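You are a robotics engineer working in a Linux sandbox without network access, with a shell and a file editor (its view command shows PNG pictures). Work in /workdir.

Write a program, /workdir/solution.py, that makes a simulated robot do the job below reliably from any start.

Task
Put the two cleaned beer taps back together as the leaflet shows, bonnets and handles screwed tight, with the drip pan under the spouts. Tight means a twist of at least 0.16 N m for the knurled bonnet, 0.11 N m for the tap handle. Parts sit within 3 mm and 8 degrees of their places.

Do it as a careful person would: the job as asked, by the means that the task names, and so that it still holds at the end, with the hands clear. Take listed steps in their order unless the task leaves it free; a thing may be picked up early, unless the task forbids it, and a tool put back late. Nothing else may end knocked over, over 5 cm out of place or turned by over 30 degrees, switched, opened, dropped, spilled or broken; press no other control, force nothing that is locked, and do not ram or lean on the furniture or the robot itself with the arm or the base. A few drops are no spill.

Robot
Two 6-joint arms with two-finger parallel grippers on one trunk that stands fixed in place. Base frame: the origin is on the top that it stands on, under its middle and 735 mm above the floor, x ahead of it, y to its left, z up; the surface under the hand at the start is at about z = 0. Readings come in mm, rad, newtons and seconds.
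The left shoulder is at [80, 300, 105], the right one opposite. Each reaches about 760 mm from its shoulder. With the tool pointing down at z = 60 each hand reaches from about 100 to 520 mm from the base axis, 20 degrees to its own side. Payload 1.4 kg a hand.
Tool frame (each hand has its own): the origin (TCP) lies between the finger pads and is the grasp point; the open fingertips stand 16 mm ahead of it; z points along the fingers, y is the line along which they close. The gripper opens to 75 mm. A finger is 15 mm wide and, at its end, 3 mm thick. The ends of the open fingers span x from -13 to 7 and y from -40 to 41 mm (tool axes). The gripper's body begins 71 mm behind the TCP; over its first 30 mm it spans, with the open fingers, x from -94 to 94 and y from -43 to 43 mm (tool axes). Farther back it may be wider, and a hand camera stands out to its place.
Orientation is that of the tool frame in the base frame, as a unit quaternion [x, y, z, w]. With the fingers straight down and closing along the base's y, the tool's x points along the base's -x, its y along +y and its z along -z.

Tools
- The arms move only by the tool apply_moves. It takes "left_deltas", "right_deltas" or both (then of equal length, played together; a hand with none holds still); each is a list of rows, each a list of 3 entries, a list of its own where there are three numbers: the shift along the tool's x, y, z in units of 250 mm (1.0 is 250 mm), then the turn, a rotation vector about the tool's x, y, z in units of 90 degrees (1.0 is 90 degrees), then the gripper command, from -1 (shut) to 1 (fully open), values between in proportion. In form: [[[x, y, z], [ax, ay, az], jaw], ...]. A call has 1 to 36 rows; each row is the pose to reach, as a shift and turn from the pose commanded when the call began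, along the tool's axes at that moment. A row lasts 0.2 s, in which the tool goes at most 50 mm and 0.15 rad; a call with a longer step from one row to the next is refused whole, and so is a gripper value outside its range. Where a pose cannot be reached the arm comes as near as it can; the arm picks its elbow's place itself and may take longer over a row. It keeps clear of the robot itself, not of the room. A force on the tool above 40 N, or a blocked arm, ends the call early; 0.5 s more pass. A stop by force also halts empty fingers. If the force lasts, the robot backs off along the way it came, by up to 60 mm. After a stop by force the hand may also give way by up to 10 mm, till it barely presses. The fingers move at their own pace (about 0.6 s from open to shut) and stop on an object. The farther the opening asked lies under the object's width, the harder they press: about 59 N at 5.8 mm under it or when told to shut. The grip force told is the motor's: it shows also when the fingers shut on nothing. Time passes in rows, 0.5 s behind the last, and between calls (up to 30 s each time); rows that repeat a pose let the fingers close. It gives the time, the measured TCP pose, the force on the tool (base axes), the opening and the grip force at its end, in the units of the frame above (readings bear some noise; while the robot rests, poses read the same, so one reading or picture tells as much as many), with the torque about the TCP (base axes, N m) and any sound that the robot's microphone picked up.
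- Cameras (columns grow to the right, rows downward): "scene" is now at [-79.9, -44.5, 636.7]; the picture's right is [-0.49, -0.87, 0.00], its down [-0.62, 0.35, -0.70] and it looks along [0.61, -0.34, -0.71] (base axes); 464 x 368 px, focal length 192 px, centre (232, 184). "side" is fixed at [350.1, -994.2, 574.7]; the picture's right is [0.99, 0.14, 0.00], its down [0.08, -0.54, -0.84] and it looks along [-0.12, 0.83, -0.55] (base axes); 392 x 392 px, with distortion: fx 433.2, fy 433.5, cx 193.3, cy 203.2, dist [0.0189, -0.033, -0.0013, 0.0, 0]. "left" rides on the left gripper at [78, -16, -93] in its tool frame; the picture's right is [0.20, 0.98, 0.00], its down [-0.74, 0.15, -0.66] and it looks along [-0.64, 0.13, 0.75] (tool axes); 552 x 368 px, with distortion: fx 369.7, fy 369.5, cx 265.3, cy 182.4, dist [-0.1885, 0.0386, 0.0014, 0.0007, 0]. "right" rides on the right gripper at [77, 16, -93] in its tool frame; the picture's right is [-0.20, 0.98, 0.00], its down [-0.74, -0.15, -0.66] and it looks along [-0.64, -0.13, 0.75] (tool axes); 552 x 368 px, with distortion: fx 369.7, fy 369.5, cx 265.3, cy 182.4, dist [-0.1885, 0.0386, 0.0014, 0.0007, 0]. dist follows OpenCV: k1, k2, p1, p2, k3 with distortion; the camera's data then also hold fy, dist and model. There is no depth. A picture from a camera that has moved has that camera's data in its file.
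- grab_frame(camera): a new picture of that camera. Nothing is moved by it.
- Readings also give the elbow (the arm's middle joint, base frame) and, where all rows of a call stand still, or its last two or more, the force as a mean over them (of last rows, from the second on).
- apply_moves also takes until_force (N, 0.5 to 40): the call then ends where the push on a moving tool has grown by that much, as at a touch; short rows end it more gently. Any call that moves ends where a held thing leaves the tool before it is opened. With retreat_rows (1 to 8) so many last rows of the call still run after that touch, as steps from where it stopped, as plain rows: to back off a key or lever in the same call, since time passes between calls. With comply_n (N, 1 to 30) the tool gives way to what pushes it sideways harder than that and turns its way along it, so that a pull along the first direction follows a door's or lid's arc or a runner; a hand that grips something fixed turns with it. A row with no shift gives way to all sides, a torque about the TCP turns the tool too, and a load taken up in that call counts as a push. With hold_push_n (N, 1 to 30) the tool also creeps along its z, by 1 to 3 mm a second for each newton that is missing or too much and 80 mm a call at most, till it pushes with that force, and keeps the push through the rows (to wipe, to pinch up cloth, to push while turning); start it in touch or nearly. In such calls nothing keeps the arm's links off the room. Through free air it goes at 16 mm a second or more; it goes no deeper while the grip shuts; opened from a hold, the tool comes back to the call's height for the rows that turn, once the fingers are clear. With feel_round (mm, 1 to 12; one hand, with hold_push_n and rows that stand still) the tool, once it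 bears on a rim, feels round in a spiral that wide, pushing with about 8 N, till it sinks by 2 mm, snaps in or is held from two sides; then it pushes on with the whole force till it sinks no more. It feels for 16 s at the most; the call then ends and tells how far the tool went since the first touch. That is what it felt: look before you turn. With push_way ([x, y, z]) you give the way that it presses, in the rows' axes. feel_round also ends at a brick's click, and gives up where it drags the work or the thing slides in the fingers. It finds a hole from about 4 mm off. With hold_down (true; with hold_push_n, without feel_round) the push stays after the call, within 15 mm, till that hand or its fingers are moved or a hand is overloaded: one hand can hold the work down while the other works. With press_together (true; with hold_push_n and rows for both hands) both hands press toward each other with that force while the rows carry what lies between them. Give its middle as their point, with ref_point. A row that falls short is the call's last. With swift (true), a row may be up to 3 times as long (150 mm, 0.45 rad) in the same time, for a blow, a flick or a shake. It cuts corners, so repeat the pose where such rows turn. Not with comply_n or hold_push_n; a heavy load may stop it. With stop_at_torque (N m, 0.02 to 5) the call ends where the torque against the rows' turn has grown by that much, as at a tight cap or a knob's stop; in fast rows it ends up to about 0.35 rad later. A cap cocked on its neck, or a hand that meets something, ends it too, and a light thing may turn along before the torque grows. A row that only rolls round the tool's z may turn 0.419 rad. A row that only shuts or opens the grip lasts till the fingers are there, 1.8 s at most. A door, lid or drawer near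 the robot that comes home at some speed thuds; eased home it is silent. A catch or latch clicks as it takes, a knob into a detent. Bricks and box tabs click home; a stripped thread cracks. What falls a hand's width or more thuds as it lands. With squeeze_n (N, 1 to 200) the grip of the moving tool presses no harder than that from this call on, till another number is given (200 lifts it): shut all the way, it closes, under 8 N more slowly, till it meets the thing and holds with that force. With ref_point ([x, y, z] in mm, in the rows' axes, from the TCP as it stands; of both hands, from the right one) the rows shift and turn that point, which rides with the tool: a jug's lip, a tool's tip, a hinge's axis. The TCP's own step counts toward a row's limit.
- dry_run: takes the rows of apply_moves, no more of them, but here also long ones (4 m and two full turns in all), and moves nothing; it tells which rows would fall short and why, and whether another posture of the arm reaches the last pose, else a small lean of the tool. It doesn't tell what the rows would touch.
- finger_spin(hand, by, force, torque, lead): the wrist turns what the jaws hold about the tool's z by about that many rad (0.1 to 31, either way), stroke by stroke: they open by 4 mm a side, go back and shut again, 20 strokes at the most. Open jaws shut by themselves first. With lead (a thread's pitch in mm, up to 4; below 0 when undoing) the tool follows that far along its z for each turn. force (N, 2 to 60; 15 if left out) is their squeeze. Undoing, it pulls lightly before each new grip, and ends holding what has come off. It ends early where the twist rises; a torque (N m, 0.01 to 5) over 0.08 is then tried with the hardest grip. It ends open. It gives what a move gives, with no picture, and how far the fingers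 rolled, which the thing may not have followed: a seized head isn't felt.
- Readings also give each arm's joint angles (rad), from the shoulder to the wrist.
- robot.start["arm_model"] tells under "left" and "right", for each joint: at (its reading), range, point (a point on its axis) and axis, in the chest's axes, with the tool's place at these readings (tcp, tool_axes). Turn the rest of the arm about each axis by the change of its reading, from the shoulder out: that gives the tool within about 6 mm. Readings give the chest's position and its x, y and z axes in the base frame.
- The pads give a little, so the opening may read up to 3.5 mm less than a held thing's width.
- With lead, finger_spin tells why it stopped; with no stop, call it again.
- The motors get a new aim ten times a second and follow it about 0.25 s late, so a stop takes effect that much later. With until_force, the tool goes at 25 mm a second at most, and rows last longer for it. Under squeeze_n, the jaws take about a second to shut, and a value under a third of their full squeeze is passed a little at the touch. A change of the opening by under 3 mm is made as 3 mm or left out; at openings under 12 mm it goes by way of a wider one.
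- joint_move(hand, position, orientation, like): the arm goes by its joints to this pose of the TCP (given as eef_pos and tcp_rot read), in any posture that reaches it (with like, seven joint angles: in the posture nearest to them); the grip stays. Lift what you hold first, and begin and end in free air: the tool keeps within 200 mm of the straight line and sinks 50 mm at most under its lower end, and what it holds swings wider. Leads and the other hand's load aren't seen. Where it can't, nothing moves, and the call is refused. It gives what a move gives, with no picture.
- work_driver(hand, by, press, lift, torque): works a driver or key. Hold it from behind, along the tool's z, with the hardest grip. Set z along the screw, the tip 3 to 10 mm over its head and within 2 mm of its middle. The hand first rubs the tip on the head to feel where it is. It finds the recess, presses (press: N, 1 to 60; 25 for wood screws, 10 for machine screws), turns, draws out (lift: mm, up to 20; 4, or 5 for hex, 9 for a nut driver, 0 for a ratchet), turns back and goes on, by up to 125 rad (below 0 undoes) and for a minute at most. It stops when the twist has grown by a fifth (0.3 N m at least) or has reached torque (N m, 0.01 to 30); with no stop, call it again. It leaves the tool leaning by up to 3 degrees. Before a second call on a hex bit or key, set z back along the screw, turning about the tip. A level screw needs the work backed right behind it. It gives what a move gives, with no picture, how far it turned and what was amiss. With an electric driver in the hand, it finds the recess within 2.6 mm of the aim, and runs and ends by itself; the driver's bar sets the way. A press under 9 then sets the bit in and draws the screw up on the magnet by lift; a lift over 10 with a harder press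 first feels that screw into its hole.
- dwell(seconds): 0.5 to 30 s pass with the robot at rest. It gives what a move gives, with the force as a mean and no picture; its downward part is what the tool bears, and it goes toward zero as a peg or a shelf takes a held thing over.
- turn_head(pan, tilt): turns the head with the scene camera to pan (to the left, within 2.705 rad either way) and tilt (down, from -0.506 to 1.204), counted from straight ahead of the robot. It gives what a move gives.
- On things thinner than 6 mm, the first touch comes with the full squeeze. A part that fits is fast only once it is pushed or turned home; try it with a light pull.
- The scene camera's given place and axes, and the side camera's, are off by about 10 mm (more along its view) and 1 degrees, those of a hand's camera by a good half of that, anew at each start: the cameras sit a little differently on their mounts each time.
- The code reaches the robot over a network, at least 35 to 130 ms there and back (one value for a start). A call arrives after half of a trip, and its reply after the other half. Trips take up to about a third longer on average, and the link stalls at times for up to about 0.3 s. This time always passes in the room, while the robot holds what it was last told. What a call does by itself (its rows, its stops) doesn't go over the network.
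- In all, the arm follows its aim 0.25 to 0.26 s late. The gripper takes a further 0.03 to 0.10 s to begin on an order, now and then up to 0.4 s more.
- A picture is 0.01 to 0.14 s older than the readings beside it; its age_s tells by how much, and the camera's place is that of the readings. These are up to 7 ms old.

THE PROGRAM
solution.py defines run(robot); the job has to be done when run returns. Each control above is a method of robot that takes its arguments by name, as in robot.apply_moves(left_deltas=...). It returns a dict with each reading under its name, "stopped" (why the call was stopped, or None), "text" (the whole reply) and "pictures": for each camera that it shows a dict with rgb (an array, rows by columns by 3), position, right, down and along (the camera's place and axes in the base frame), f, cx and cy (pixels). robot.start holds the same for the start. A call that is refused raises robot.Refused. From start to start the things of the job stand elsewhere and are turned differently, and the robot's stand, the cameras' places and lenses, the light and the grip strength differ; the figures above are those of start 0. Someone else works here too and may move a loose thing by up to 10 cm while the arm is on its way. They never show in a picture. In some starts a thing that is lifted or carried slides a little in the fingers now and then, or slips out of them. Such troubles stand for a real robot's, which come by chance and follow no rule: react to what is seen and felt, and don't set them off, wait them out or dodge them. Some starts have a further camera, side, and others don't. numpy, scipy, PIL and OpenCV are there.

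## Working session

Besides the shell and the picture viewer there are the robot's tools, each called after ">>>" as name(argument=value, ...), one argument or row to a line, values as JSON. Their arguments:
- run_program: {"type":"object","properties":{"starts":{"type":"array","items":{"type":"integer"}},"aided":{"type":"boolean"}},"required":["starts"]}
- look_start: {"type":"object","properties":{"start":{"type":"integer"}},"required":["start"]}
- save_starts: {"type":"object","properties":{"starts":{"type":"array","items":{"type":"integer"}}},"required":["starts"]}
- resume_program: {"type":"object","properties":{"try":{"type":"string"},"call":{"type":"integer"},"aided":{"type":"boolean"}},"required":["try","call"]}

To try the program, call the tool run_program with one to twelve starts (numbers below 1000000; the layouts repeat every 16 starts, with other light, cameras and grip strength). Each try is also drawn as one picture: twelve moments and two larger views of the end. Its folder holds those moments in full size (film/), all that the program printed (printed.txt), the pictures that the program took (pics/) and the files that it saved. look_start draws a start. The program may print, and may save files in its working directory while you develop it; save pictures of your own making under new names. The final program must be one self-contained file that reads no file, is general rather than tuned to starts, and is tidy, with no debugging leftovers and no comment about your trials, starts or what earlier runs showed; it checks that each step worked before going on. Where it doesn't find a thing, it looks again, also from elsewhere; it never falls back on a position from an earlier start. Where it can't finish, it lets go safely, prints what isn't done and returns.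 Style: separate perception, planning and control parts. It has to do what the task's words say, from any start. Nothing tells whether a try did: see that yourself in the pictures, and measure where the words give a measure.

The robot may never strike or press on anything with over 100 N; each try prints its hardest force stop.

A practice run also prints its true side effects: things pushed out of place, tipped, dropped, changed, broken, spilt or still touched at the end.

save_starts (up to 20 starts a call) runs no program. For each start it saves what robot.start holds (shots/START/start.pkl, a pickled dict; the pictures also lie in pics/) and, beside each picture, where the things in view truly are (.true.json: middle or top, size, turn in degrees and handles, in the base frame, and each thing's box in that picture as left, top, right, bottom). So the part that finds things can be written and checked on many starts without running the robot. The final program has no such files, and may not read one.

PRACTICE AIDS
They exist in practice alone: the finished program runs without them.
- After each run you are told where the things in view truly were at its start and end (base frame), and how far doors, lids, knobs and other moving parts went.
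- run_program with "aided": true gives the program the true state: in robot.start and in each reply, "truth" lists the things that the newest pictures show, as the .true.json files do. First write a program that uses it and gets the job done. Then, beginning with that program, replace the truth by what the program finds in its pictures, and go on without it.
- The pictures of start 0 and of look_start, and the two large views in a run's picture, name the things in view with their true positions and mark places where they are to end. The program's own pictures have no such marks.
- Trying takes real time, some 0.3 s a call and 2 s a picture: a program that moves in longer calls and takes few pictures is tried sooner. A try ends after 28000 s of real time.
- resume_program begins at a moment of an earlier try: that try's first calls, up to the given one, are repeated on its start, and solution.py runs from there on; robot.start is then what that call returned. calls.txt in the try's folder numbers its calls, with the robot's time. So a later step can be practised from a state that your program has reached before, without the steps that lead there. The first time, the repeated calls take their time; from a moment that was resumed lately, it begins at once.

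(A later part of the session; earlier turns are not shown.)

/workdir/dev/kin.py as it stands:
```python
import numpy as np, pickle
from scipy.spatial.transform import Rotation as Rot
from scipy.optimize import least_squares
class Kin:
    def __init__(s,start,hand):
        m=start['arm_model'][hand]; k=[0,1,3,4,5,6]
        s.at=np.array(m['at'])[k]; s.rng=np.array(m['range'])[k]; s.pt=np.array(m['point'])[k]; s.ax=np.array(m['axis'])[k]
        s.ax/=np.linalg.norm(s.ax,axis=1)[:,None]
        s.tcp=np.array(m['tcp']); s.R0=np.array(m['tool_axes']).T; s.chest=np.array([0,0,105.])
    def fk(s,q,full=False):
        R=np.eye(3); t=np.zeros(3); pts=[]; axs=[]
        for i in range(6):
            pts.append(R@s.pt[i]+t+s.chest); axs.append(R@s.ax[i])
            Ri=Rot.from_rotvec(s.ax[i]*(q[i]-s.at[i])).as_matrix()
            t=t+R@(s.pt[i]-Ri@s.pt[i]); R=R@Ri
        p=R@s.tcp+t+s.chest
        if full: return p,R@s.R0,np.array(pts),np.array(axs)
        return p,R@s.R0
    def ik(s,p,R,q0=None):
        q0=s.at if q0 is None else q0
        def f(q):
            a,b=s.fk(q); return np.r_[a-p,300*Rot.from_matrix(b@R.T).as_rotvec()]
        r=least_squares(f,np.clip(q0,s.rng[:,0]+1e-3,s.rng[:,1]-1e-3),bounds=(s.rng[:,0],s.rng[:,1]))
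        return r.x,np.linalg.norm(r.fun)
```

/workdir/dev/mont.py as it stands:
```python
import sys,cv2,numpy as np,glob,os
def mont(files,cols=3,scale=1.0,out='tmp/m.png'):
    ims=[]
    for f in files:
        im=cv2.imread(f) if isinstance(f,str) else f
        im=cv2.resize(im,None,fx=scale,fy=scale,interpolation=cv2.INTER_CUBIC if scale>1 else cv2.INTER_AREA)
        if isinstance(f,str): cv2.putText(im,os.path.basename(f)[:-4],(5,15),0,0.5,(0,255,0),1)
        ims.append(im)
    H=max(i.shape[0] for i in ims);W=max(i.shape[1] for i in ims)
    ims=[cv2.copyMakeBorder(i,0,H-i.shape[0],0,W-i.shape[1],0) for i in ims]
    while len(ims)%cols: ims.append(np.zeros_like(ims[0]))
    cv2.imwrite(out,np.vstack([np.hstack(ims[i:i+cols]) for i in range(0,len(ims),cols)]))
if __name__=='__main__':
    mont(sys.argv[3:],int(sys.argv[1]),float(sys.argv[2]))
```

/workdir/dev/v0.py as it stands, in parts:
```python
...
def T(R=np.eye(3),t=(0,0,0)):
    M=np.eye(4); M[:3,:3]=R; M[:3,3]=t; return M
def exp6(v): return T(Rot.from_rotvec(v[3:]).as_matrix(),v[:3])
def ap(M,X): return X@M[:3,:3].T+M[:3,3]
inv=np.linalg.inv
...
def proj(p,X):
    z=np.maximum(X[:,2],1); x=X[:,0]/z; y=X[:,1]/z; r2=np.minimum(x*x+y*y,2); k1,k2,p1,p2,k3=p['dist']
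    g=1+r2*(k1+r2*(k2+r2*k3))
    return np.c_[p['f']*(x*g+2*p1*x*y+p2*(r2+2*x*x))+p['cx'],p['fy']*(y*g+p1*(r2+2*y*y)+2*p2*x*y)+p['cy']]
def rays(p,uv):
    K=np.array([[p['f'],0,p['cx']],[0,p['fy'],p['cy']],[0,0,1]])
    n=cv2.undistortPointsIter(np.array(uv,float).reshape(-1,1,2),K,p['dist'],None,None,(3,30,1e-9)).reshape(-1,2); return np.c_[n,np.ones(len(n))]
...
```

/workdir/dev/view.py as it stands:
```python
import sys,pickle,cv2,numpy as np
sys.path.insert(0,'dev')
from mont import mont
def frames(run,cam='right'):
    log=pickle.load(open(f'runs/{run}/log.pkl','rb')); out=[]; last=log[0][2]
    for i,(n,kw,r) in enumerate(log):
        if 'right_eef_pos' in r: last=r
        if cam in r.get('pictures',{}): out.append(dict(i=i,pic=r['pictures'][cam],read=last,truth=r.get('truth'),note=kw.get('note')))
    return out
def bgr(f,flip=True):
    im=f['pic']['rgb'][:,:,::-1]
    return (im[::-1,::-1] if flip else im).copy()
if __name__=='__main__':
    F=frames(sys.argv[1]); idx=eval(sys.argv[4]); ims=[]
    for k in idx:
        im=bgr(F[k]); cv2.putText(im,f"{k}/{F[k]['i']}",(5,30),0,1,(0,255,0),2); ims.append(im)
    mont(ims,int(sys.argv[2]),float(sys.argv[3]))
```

```bash
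cd /workdir && cat dev/g5.py dev/exp1.py; python -c "
import pickle
s=pickle.load(open('shots/1/start.pkl','rb'))
print(s.keys()); print(s['arm_model']['right']); print({k:(v if k!='rgb' else v.shape) for k,v in s['pictures']['right'].items()}); print({k:(v if k!='rgb' else v.shape) for k,v in s['pictures']['scene'].items()})
g=pickle.load(open('tmp/g3.pkl','rb')); print(type(g),len(g)); print(g[0])
"
```

```text
from v0 import *
from kin import Kin
G,FR=pickle.load(open('tmp/g3.pkl','rb'))
r=np.array([-.2027,.9792,0]); a=np.array([-.6425,-.133,.7546]); MOUNT=T(Rot.from_matrix(np.array([r,np.cross(a,r),a]).T).as_matrix(),(77.15,15.62,-93.42))
def log6(E): return np.r_[E[:3,3],Rot.from_matrix(E[:3,:3]).as_rotvec()]
def terms(K,q,qprev,C):
    p,R,pts,ax=K.fk(q,True); c=C[:3,3]; Rc=C[:3,:3].T
    J=np.vstack([Rc@np.cross(ax,c-pts).T,Rc@ax.T])
    masses=[(1.0,(pts[1]+pts[2])/2,2),(1.0,(pts[2]+pts[3])/2,3),(.45,pts[3],3),(.4,pts[4],4),(.8,p-110*R[:,2],6)]
    tau=np.array([sum(m*9.81e-3*np.cross(x-pts[j],[0,0,-1])@ax[j] for m,x,l in masses if j<l) for j in range(6)])
    base=np.vstack([np.c_[Rc,Rc@np.cross(np.eye(3),c-pts[0]).T],np.c_[np.zeros((3,3)),Rc]])
    L=np.array([(pts[2]-pts[1]),(pts[3]-pts[2])]); L=L/np.linalg.norm(L,axis=1)[:,None]
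    mis=[]
    for j in range(1,6):
        u=np.cross(ax[j],ax[j-1]); 
        for v in ([u/np.linalg.norm(u)] if np.linalg.norm(u)>.3 else [L[j-2],np.cross(L[j-2],ax[j])]): mis.append(np.r_[Rc@np.cross(v,c-pts[j]),Rc@v])
    qm=q-np.array([0,.1,1.6,1.2,1.57,0])
    return dict(off=(J,.03),mount=(np.eye(6),np.r_[5,5,5,.01,.01,.01]),gain=(J*qm,.02),quad=(J*qm**2,.02),sag=(J*tau,.01),base=(base,np.r_[5,5,5,.01,.01,.01]),baset=(base[:,:3],8),len=(np.vstack([Rc@L.T,np.zeros((3,2))]),3),
       back=(J*np.sign(q-qprev),.005),mis=(np.array(mis).T,.01),sgn=(J*np.tanh(tau/.05),.005))
DATA={}
for run in ('005_start1','005_start2','005_start4'):
    log=pickle.load(open(f'runs/{run}/log.pkl','rb')); K=Kin(log[0][2],'right'); F=[f for f in FR if f['run']==run]
    Q=np.array([f['read']['right_joint angles'] for f in F])[:,[0,1,3,4,5,6]]
    DATA[run]=[(terms(K,q,qp,campose(f['p'])),log6(inv(campose(f['p']))@f['C']),f['k']) for f,q,qp in zip(F,Q,np.r_[Q[:1],Q[:-1]]) if f['q']>.72]
Wt=np.array([1,1,1,200,200,200])/.4
for use in ('off mount','off mount baset','off mount base','off mount base sag','off mount base gain','off mount base len','off mount base mis','off mount base back','off mount base gain sag','off mount base gain sag len','off mount base gain sag len back','off mount base gain sag len mis','off mount base gain sag len quad','off mount base gain sag len sgn','off mount base gain sag len quad mis back sgn'):
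    use=use.split(); out=[]
    for run,D in DATA.items():
        A=np.vstack([np.hstack([t[k][0]*t[k][1] for k in use])*Wt[:,None] for t,e,_ in D]); b=np.concatenate([e*Wt for t,e,_ in D])
        x=np.linalg.solve(A.T@A+np.eye(A.shape[1]),A.T@b); e=(b-A@x).reshape(-1,6)*.4; out.append(e.std(0))
        if len(use) in (10,) or use==['off','mount','base','gain','sag']:
            i=0; s=''
            for k in use:
                n=D[0][0][k][0].shape[1]; v=x[i:i+n]*D[0][0][k][1]; i+=n; s+=f" {k} {np.where(np.abs(D[0][0][k][1]*np.ones(n))<1,v*1e3,v).round(1)}"
            print('   ',s)
    print(' '.join(use),*out)
def run(robot):
    robot=Rec(robot); t0=time.time()
    try: main(robot)
    finally: robot.dump(); print('real',time.time()-t0)
def main(robot):
    K=Kin(robot.start,'right'); rng=np.random.default_rng(1); I=[0,1,3,4,5,6]
    S=dict(cmd=K.at.copy(),q=K.at.copy(),jaw=1)
    def play(qs,tag='',**kw):
        p0,R0=K.fk(S['cmd']); rows=[]
        for q in qs:
            p,R=K.fk(q); rows.append([list(R0.T@(p-p0)/250),list(Rot.from_matrix(R0.T@R).as_rotvec()/(np.pi/2)),S['jaw']])
        robot.note=dict(tag=tag,qs=np.array(qs),q0=S['q'].copy(),tg=S.get('tg'))
        r=robot.apply_moves(right_deltas=rows,**kw); S['cmd']=np.array(qs[-1]); S['q']=np.array(r['right_joint angles'])[I]
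        if 'reach' in r['text'] or r['stopped']: print(tag,r['stopped'])
        return r
    def go(p,o,tag='go',**kw):
        q,e=K.ik(np.array(p,float),o.as_matrix()); assert e<.5
        n=int(np.abs(q-S['cmd']).max()/.06)+1; play([S['cmd']+(q-S['cmd'])*(i+1)/n for i in range(n)],tag,**kw); return q
    go([200,-500,160],ori(-30,10)); go([300,-400,220],ori(-10,22)); qc=go([360,-305,225],ori(0,22))
    d=np.array([6,17,18,15,11,12])*1e-3
    ph=np.array([1,1,-1,1,-1,1])
    for strat in ('dither','dither2','dither3','back'):
        for i in range(24):
            q=S['q']; st=rng.choice([0,2,4,8,14,25],6)*1e-3*rng.choice([-1,1],6); st=np.where(np.abs(q+st-qc)>.035,-st,st); tg=q+st; s=np.sign(st); S['tg']=tg
            if strat=='ff': qs=[tg+s*d]*2
            if strat=='ramp': qs=[q+s*d*.8]+[q+s*d+st*k/5 for k in range(1,6)]
            if strat=='dither': qs=[tg+ph*d*a*(-1)**k for k,a in enumerate(np.linspace(2.2,.9,12))]+[tg]
            if strat=='dither3': qs=[tg+ph*d*a*(-1)**k for k,a in enumerate(np.linspace(2.0,.7,30))]+[tg]
            if strat=='dither2': qs=[tg+ph*d*a*(-1)**(k//2) for k,a in enumerate(np.linspace(1.6,.8,20))]+[tg]
            if strat=='back': qs=[tg-ph*(d+.012)]*2+[tg+ph*(d-.012*(1-k/3)) for k in range(0,4)]
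            play(qs,strat)
    S['jaw']=-1
    go([300,-400,200],ori(-10,20)); go([235,-450,120],ori(-35,10)); go([235,-450,50],ori(-35,10))
    for z in list(range(45,-20,-5))+list(range(-15,50,10)): go([235,-450,z],ori(-35,10),'press')
    go([235,-450,0],ori(-35,10),'until',until_force=6)
    for i in range(2): play([S['cmd']]*3,'after')
    go([235,-450,60],ori(-35,10),'up')
    for i in range(4): play([S['cmd']+ph*d*2*(-1)**i]*3,'probe'); S['cmd']=S['cmd']
dict_keys(['stopped', 'text', 'clock', 'left_eef_pos', 'left_tcp_rot', 'left_ft_force', 'left_torque', 'left_opening', 'left_finger_force', 'left_joint angles', 'left_elbow', 'right_eef_pos', 'right_tcp_rot', 'right_ft_force', 'right_torque', 'right_opening', 'right_finger_force', 'right_joint angles', 'right_elbow', 'chest position', 'chest axes', 'head pan, tilt', 'pictures', 'arm_model'])
{'at': [-1.028, 0.03491, 0.0, 1.74463, 1.35804, 1.58232, -1.01718], 'range': [[-2.58309, 3.01942], [-1.53589, 2.05949], [0.0, 0.0], [0.03491, 3.05433], [-1.53589, 1.53589], [0.03491, 3.10669], [-2.05949, 2.05949]], 'point': [[60.0, -300.0, -40.9], [70.4, -317.1, 0.0], [70.4, -317.1, 0.0], [75.1, -325.0, 263.9], [205.3, -540.9, 271.8], [225.9, -575.0, 198.0], [205.2, -541.5, 162.5]], 'axis': [[0.0, 0.0, 1.0], [0.8563, 0.5166, 0.0], [0.0, 0.0, 0.0], [0.8563, 0.5166, 0.0], [0.8563, 0.5166, 0.0], [-0.5166, 0.8562, -0.0041], [-0.0078, -0.0095, -0.9999]], 'slides': [False, False, False, False, False, False, False], 'tcp': [160.2, -542.2, 31.9], 'tool_axes': [[-0.9999, 0.0108, 0.0077], [0.0108, 0.9999, -0.0096], [-0.0078, -0.0095, -0.9999]]}
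{'position': array([  83.8, -524.9,  230.8]), 'right': array([ 0.2133,  0.9769, -0.0112]), 'down': array([ 0.7429, -0.1547,  0.6513]), 'along': array([ 0.6345, -0.1472, -0.7587]), 'f': 369.7, 'cx': 265.3, 'cy': 182.4, 'fy': 369.5, 'dist': array([-0.1885,  0.0386,  0.0014,  0.0007,  0.    ]), 'model': 'radial', 'age_s': 0.041, 'rgb': (368, 552, 3)}
{'position': array([-85.4, -41. , 627.4]), 'right': array([-0.4814, -0.8765,  0.    ]), 'down': array([-0.6853,  0.3764, -0.6235]), 'along': array([ 0.5465, -0.3001, -0.7818]), 'f': 226.7, 'cx': 232.0, 'cy': 184.0, 'age_s': 0.048, 'rgb': (368, 464, 3)}
<class 'tuple'> 2
{'sealR': np.float64(8.782367361954352), 'sealr': np.float64(6.106608136240998), 'pegR': np.float64(7.381392825129471), 'ringR': np.float64(8.83855487068154), 'ringr': np.float64(4.61141984918171), 'holdR': np.float64(13.27925328971929), 'holdH': np.float64(16.01223998880766), 'stemR': np.float64(3.94228807327381), 'ballR': 8.5, 'ballZ': 19, 'bonR': np.float64(17.52616743041228), 'bonr': np.float64(5.311228118254439), 'knR': np.float64(17.448109108822056), 'ferR': np.float64(9.076598558070918), 'ferH': np.float64(14.518453457784513), 'hR0': np.float64(9.365798838505842), 'hR1': np.float64(14.071725674770887), 'hZ1': 76, 'hR2': 11, 'hZ2': 85, 'plateH': np.float64(13.07480393293344), 'railX0': -78, 'railX1': np.float64(-22.158571059461206), 'railY': np.float64(77.52125224765915), 'railW': np.float64(3.8595715342463635), 'railH': np.float64(7.058898217097914), 'neckX': np.float64(-8.505012389035356), 'neckY': np.float64(47.90884793471674), 'neckR': np.float64(12.852398992231478), 'neckZ': np.float64(135.8235992624089), 'rimr': np.float64(10.618287403057156), 'boreR': np.float64(9.513158180045338), 'neckZ0': 110, 'barX': np.float64(55.44949327623844), 'barZ': np.float64(96.3896723196357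), 'barR': np.float64(19.970568546843072), 'barL': 75, 'colR': np.float64(19.866876389435266), 'spX': np.float64(-43.183016787447684), 'spR': np.float64(7.056576138981473), 'spZ0': np.float64(60.51461079873792), 'spZ1': 82, 'bodyR': 13, 'bodyZ': 100, 'panW': 1.5, 'foot': np.float64(2.8973777559533787)}
```

```bash
cd /workdir && python dev/mont.py 2 1.5 start0/pics/000_scene.png start0/pics/000_side.png start0/pics/000_right.png start0/pics/000_left.png
```

```text
(no output)
```

View /workdir/tmp/m.png

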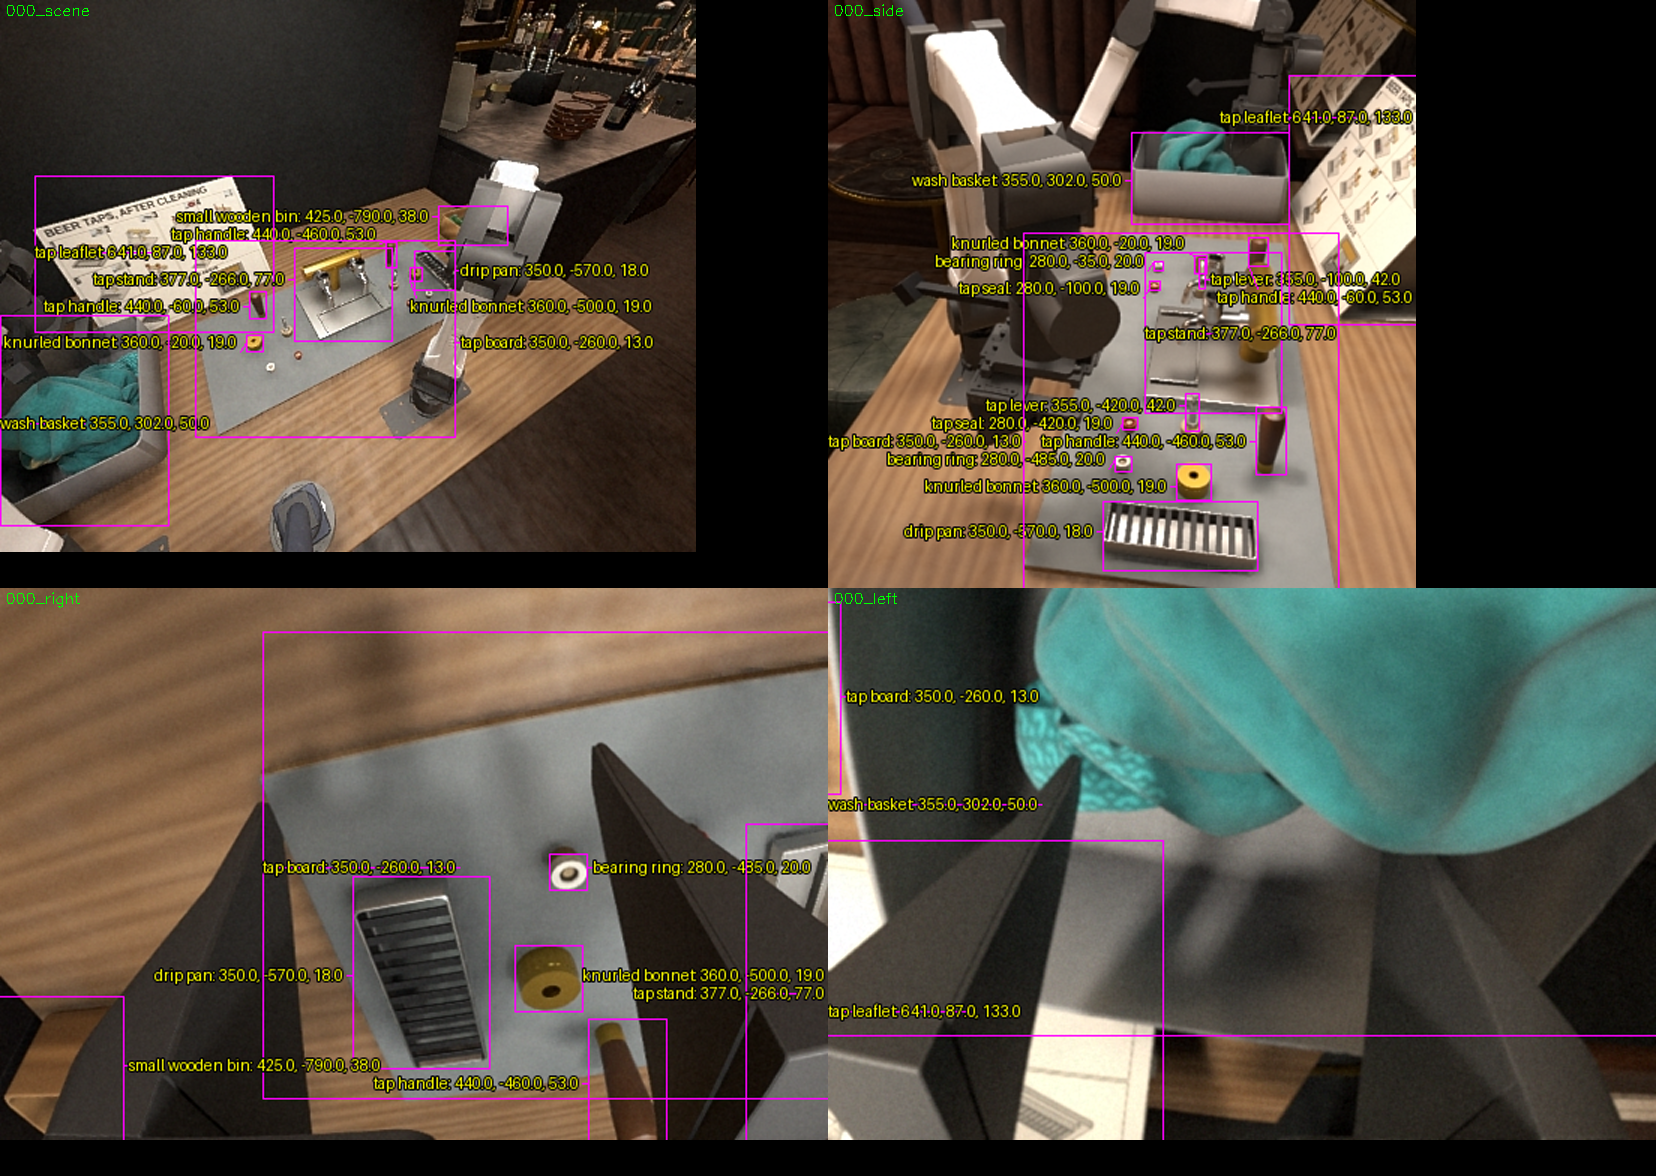

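```bash
cd /workdir && python - <<'E'
import sys; sys.path.insert(0,'dev')
from view import *
F=frames('006_start1')
print([(k,f['read']['right_opening']) for k,f in enumerate(F)])
ims=[]
for k in (1,5,8,9):
    im=bgr(F[k],False); im=(255*(im/255.)**.55).astype('u1'); ims.append(im)
mont(ims,2,1.7)
E
```

```text
[(0, 75.0), (1, 75.0), (2, 63.9), (3, 53.0), (4, 40.9), (5, 30.1), (6, 18.9), (7, 8.1), (8, 0.0), (9, 0.0), (10, 8.1), (11, 18.9), (12, 30.1), (13, 40.9), (14, 52.1), (15, 63.9), (16, 75.0)]
```

View /workdir/tmp/m.png

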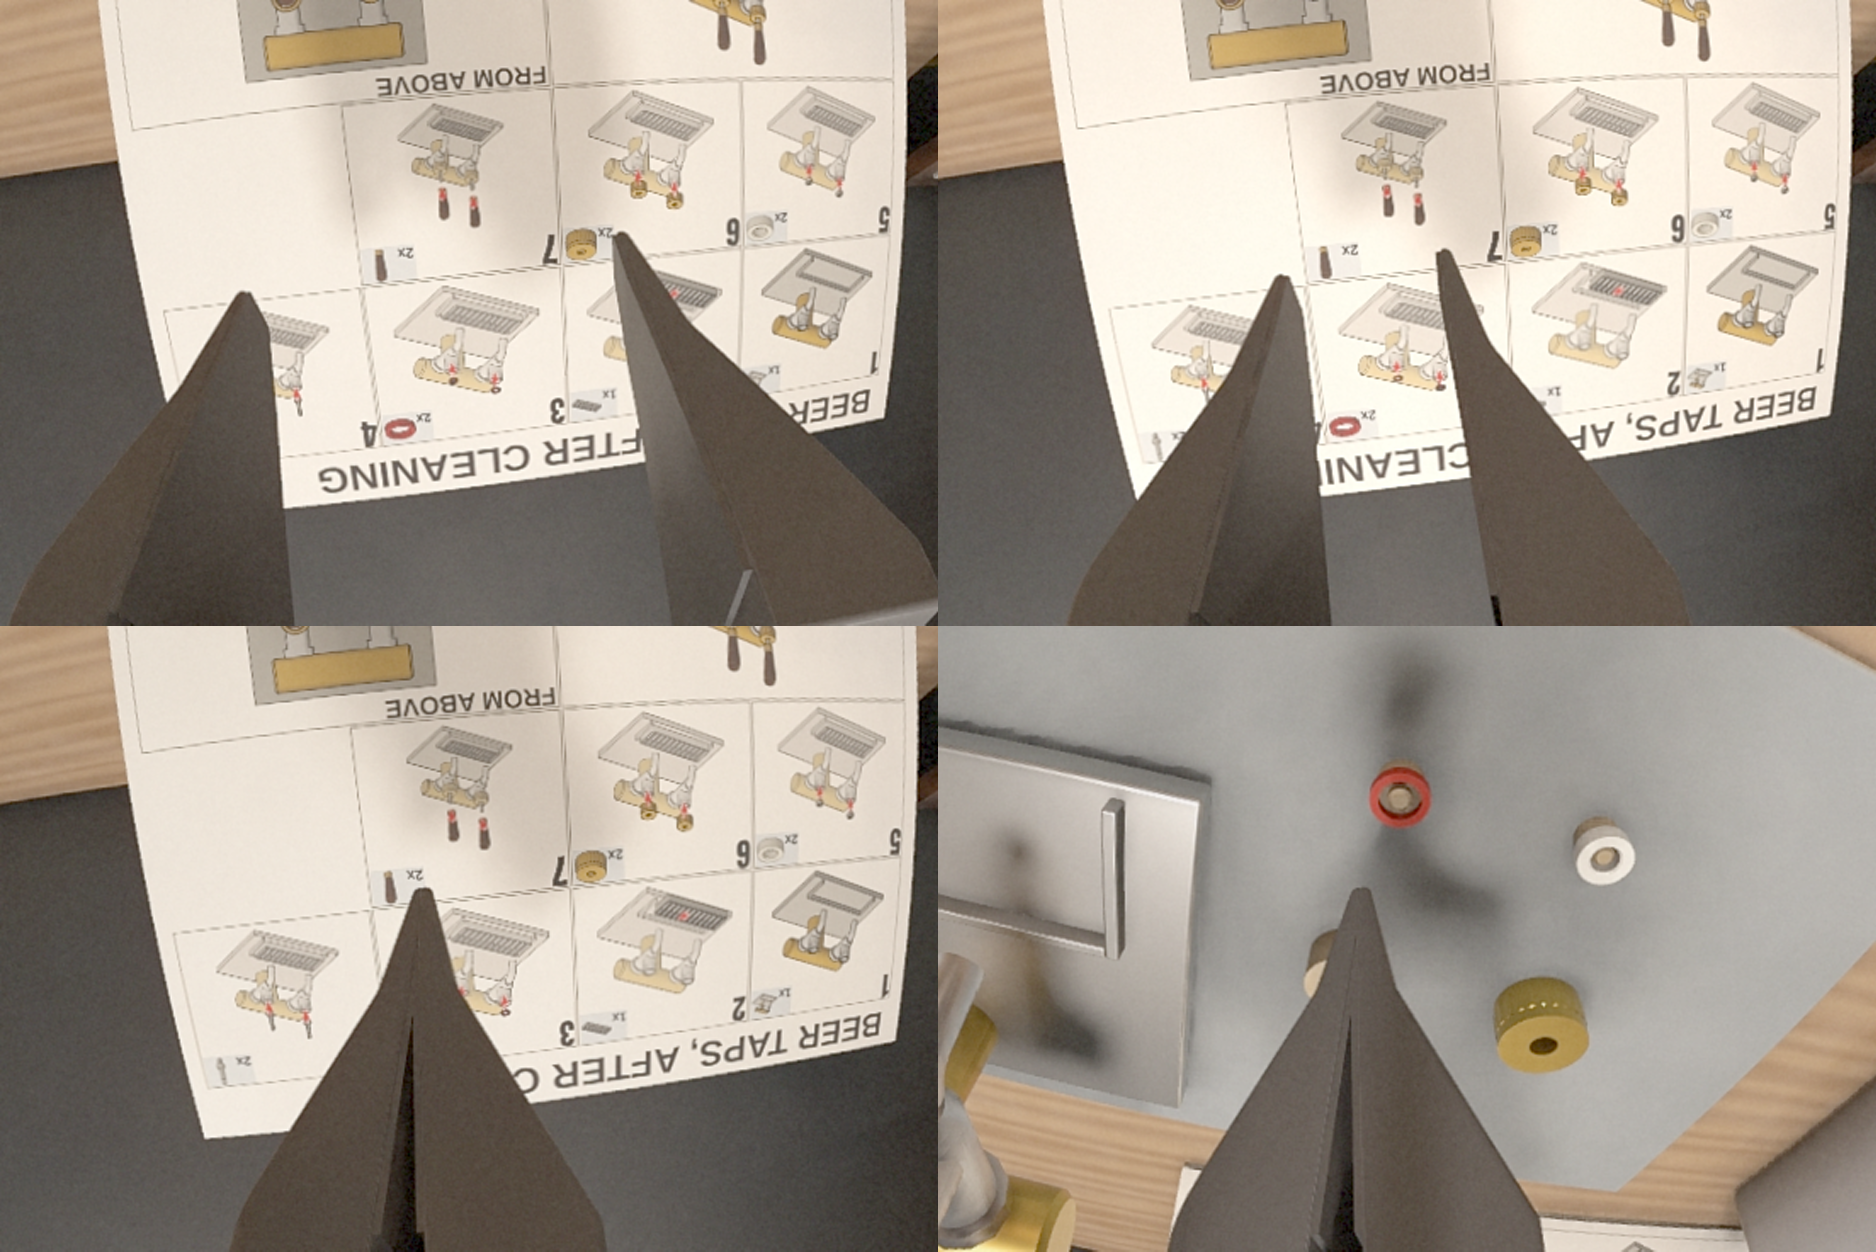

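```bash
cd /workdir && cat > dev/f1.py <<'E'
from v0 import *
from scipy.optimize import least_squares
r=np.array([-.2027,.9792,0]); a=np.array([-.6425,-.133,.7546]); MOUNT=T(Rot.from_matrix(np.array([r,np.cross(a,r),a]).T).as_matrix(),(77.15,15.62,-93.42))
F=frames('006_start1'); p=F[1]['pic']
obs={'tif':[(75,-1,146.5,171.8),(75,1,362.4,137.6),(0,1,249.5,154),(30.1,-1,206,162.4),(30.1,1,294.7,148.2)],
'tof':[(75,-1,140,173.5),(75,1,368.8,136.5),(0,-1,244.7,155),(0,1,254,153.5)],
'tir':[(75,-1,158.2,188.8),(75,1,361.2,154),(30.1,-1,213,179)],
'k1':[(75,-1,104.7,234),(75,1,407.6,190),(0,-1,224,219.4),(0,1,269,212),(30.1,1,325.5,204.7)],
'k2':[(75,-1,19.4,336.5),(75,1,540,316.5),(0,-1,145,343),(0,1,349,343),(30.1,1,430,334)]}
names=list(obs)
def res(x):
    M=MOUNT@exp6(x[:6]); out=[x[:3]/4,x[3:6]/.01]
    for i,n in enumerate(names):
        P=x[6+3*i:9+3*i]
        for o,s,u,v in obs[n]: out.append(proj(p,ap(inv(M),np.array([[P[0],s*(o/2+P[1]),P[2]]])))[0]-(u,v))
    out.append([(x[8]-16)*10,x[7]*10])
    return np.concatenate(out)
r=least_squares(res,np.r_[np.zeros(6),[5,0,16]*5],loss='soft_l1'); print(r.x[:6],r.x[6:].reshape(-1,3),r.fun)
M=MOUNT@exp6(r.x[:6])
def onplane(uv,y):
    d=rays(p,[uv])[0]@M[:3,:3].T; return M[:3,3]+d*(y-M[1,3])/d[1]
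for g in (0,2,4):
  print(g,'rear',onplane((173.5,367.6),-37.5-g),onplane((395.3,367.6),37.5+g),'front',onplane((71.8,361.8),-37.5-g),onplane((454.7,364.7),37.5+g))
E
cd /workdir && PYTHONPATH=dev python dev/f1.py
```

```text
Traceback (most recent call last):
  File "/workdir/dev/f1.py", line 1, in <module>
    from v0 import *
  File "/workdir/dev/v0.py", line 3, in <module>
    import numpy as np, cv2, pickle
ModuleNotFoundError: No module named 'cv2'
```

```bash
cd /workdir && python dev/f1.py
```

```text
[ 4.13 -9.91  6.19  0.   -0.   -0.01] [[  9.1   -0.02  16.  ]
 [ 10.14   1.55  14.69]
 [  0.9   -0.71  16.64]
 [  9.25   6.48 -11.89]
 [  6.36  22.68 -49.53]] [  1.03  -2.48   1.55   0.1   -0.41  -0.58  -0.     0.43   1.16  -0.62   0.39   0.88   0.75  -0.4    0.17  -0.55   0.36  -0.44   0.34  -0.63  -0.22   0.51  -0.29   0.5   -0.76  -1.03   0.85   2.06
   2.75  -0.45   0.4   -0.1    0.54   2.13  -0.78  -0.92   0.16   0.19  -1.    -0.32  -0.54  18.84 -11.71  -2.36  -0.8   14.17   1.56   0.14  -5.63  -0.89  -0.03  -0.24]
0 rear [-40.12 -37.5  -33.01] [-44.14  37.5  -37.47] front [ 11.89 -37.5  -53.12] [ 21.08  37.5  -62.04]
2 rear [-44.26 -39.5  -31.31] [-58.59  39.5  -32.24] front [  9.54 -39.5  -52.12] [ 14.24  39.5  -59.68]
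4 rear [-48.4  -41.5  -29.61] [-73.03  41.5  -27.02] front [  7.2  -41.5  -51.11] [  7.41  41.5  -57.33]
```

```bash
cd /workdir && cat > dev/an3.py <<'E'
import pickle,numpy as np
from kin import *
np.set_printoptions(precision=1,suppress=True,linewidth=200)
for run in ('005_start1','005_start2','005_start4','006_start1','007_start2','007_start7'):
    log=pickle.load(open(f'runs/{run}/log.pkl','rb')); s=log[0][2]; K=Kin(s,'right'); I=[0,1,3,4,5,6]
    p=np.array(s['right_eef_pos']); R=Rot.from_quat(s['right_tcp_rot']); q=K.at; D=[]; qc=q
    for n,kw,r in log[1:]:
        if n!='apply_moves' or 'right_deltas' not in kw: continue
        row=kw['right_deltas'][-1]; p=p+R.apply(np.array(row[0])*250); R=R*Rot.from_rotvec(np.array(row[1])*np.pi/2)
        if 'reach' in r['text'] or r['stopped']: break
        q2=np.array(r['right_joint angles'])[I]; qc,e=K.ik(p,R.as_matrix(),q2); D.append(np.r_[q2-q,qc-q2,q2]); q=q2
    D=np.array(D); print(run,len(D))
    for j in range(6):
        up=D[D[:,j]>.03]; dn=D[D[:,j]<-.03]
        if len(up)>1 and len(dn)>1: print('  j',j,'n',len(up),len(dn),'delta %.1f bias %.1f sd %.1f %.1f'%((up[:,6+j].mean()-dn[:,6+j].mean())*500,(up[:,6+j].mean()+dn[:,6+j].mean())*500,up[:,6+j].std()*1e3,dn[:,6+j].std()*1e3))
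E
python dev/an3.py; python - <<'E'
import pickle
log=pickle.load(open('/workdir/runs/008_start2/log.pkl','rb'))
for n,kw,r in log[-9:-3]: print(kw['note']['tag'], r['clock'], r['right_joint angles'], r['right_eef_pos'])
print(log[-1][2]['text'])
E
```

```text
005_start1 29
  j 0 n 17 8 delta 6.4 bias 0.7 sd 2.8 3.3
  j 1 n 9 12 delta 14.8 bias -3.4 sd 6.3 5.5
  j 2 n 15 12 delta 13.3 bias 1.8 sd 12.8 11.0
  j 3 n 8 15 delta 13.8 bias -0.2 sd 5.2 7.4
  j 4 n 5 4 delta 13.0 bias -1.2 sd 3.8 4.2
  j 5 n 6 4 delta 21.0 bias -0.5 sd 5.5 4.5
005_start2 29
  j 0 n 17 8 delta 4.4 bias 1.5 sd 1.9 2.0
  j 1 n 10 12 delta 15.9 bias -0.6 sd 3.3 9.2
  j 2 n 14 12 delta 17.2 bias -2.6 sd 9.6 4.5
  j 3 n 9 15 delta 16.0 bias -1.6 sd 3.2 7.7
  j 4 n 5 4 delta 11.2 bias -0.2 sd 3.3 1.9
  j 5 n 6 4 delta 21.2 bias 0.4 sd 3.3 1.6
005_start4 29
  j 0 n 17 8 delta 5.2 bias 0.4 sd 2.4 3.2
  j 1 n 9 12 delta 15.3 bias -0.2 sd 4.3 3.8
  j 2 n 13 11 delta 17.3 bias -3.7 sd 5.5 4.8
  j 3 n 9 14 delta 15.3 bias -0.8 sd 6.1 6.5
  j 4 n 5 4 delta 12.7 bias -2.5 sd 3.7 3.4
  j 5 n 6 4 delta 20.0 bias -0.1 sd 4.8 4.8
006_start1 26
  j 0 n 5 2 delta 8.0 bias 0.3 sd 2.0 1.1
  j 1 n 4 3 delta 6.6 bias -2.2 sd 7.7 8.1
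  j 2 n 2 5 delta 10.1 bias 5.7 sd 1.8 20.2
  j 3 n 3 4 delta 6.4 bias 0.8 sd 7.5 8.0
  j 4 n 2 3 delta 11.9 bias 0.1 sd 1.1 2.2
  j 5 n 5 2 delta 13.6 bias 3.3 sd 5.8 0.4
007_start2 63
  j 1 n 4 2 delta 13.5 bias -5.7 sd 2.3 1.3
  j 2 n 3 4 delta 12.8 bias -0.2 sd 2.1 4.6
007_start7 63
  j 1 n 4 2 delta 12.1 bias -0.1 sd 0.7 5.3
  j 2 n 2 4 delta 13.2 bias -5.4 sd 1.5 9.1
press 430.0 [-0.698, -0.094, 0.0, 2.257, 0.817, 1.55, -0.096] [234.1, -446.8, 36.8]
until 432.1 [-0.702, -0.08, 0.0, 2.285, 0.759, 1.548, -0.098] [236.2, -449.5, 27.1]
after 433.3 [-0.702, -0.08, 0.0, 2.285, 0.759, 1.548, -0.098] [236.2, -449.5, 27.1]
after 434.5 [-0.702, -0.08, 0.0, 2.285, 0.759, 1.548, -0.098] [236.2, -449.5, 27.1]
up 436.1 [-0.7, -0.126, 0.0, 2.112, 0.99, 1.55, -0.094] [236.8, -450.0, 78.6]
probe 437.3 [-0.695, -0.113, 0.0, 2.068, 1.037, 1.546, -0.075] [238.7, -447.7, 86.7]
clock: 440.9
left_eef_pos: [397.7, 293.4, 117.5]
left_tcp_rot: [0.0, 1.0, -0.006, -0.003]
left_ft_force: [0.6, -0.1, -0.4]
left_mean force: [-0.34, 0.06, -0.23]
left_torque: [-0.01, 0.01, -0.01]
left_opening: 74.9
left_finger_force: 0.0
left_joint angles: [0.012, 0.433, 0.0, 1.326, 1.386, 1.559, 0.012]
left_elbow: [191.0, 298.0, 345.1]
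right_eef_pos: [237.3, -449.6, 86.5]
right_tcp_rot: [0.304, 0.95, -0.019, 0.076]
right_ft_force: [6.2, -3.9, 2.4]
right_mean force: [3.97, -2.5, 1.69]
right_torque: [0.12, 0.05, -0.05]
right_opening: 0.0
right_finger_force: 43.6
right_joint angles: [-0.703, -0.12, 0.0, 2.075, 1.031, 1.546, -0.082]
right_elbow: [51.0, -291.9, 367.1]
right joints allow a turn about the tool's z of: [2.269, -2.094]
chest position: [-0.1, 0.0, 105.1]
chest axes: [[1.0, 0.0, 0.0], [0.0, 1.0, 0.0], [0.0, 0.0, 1.0]]
head pan, tilt: [-0.653, 0.782]
```

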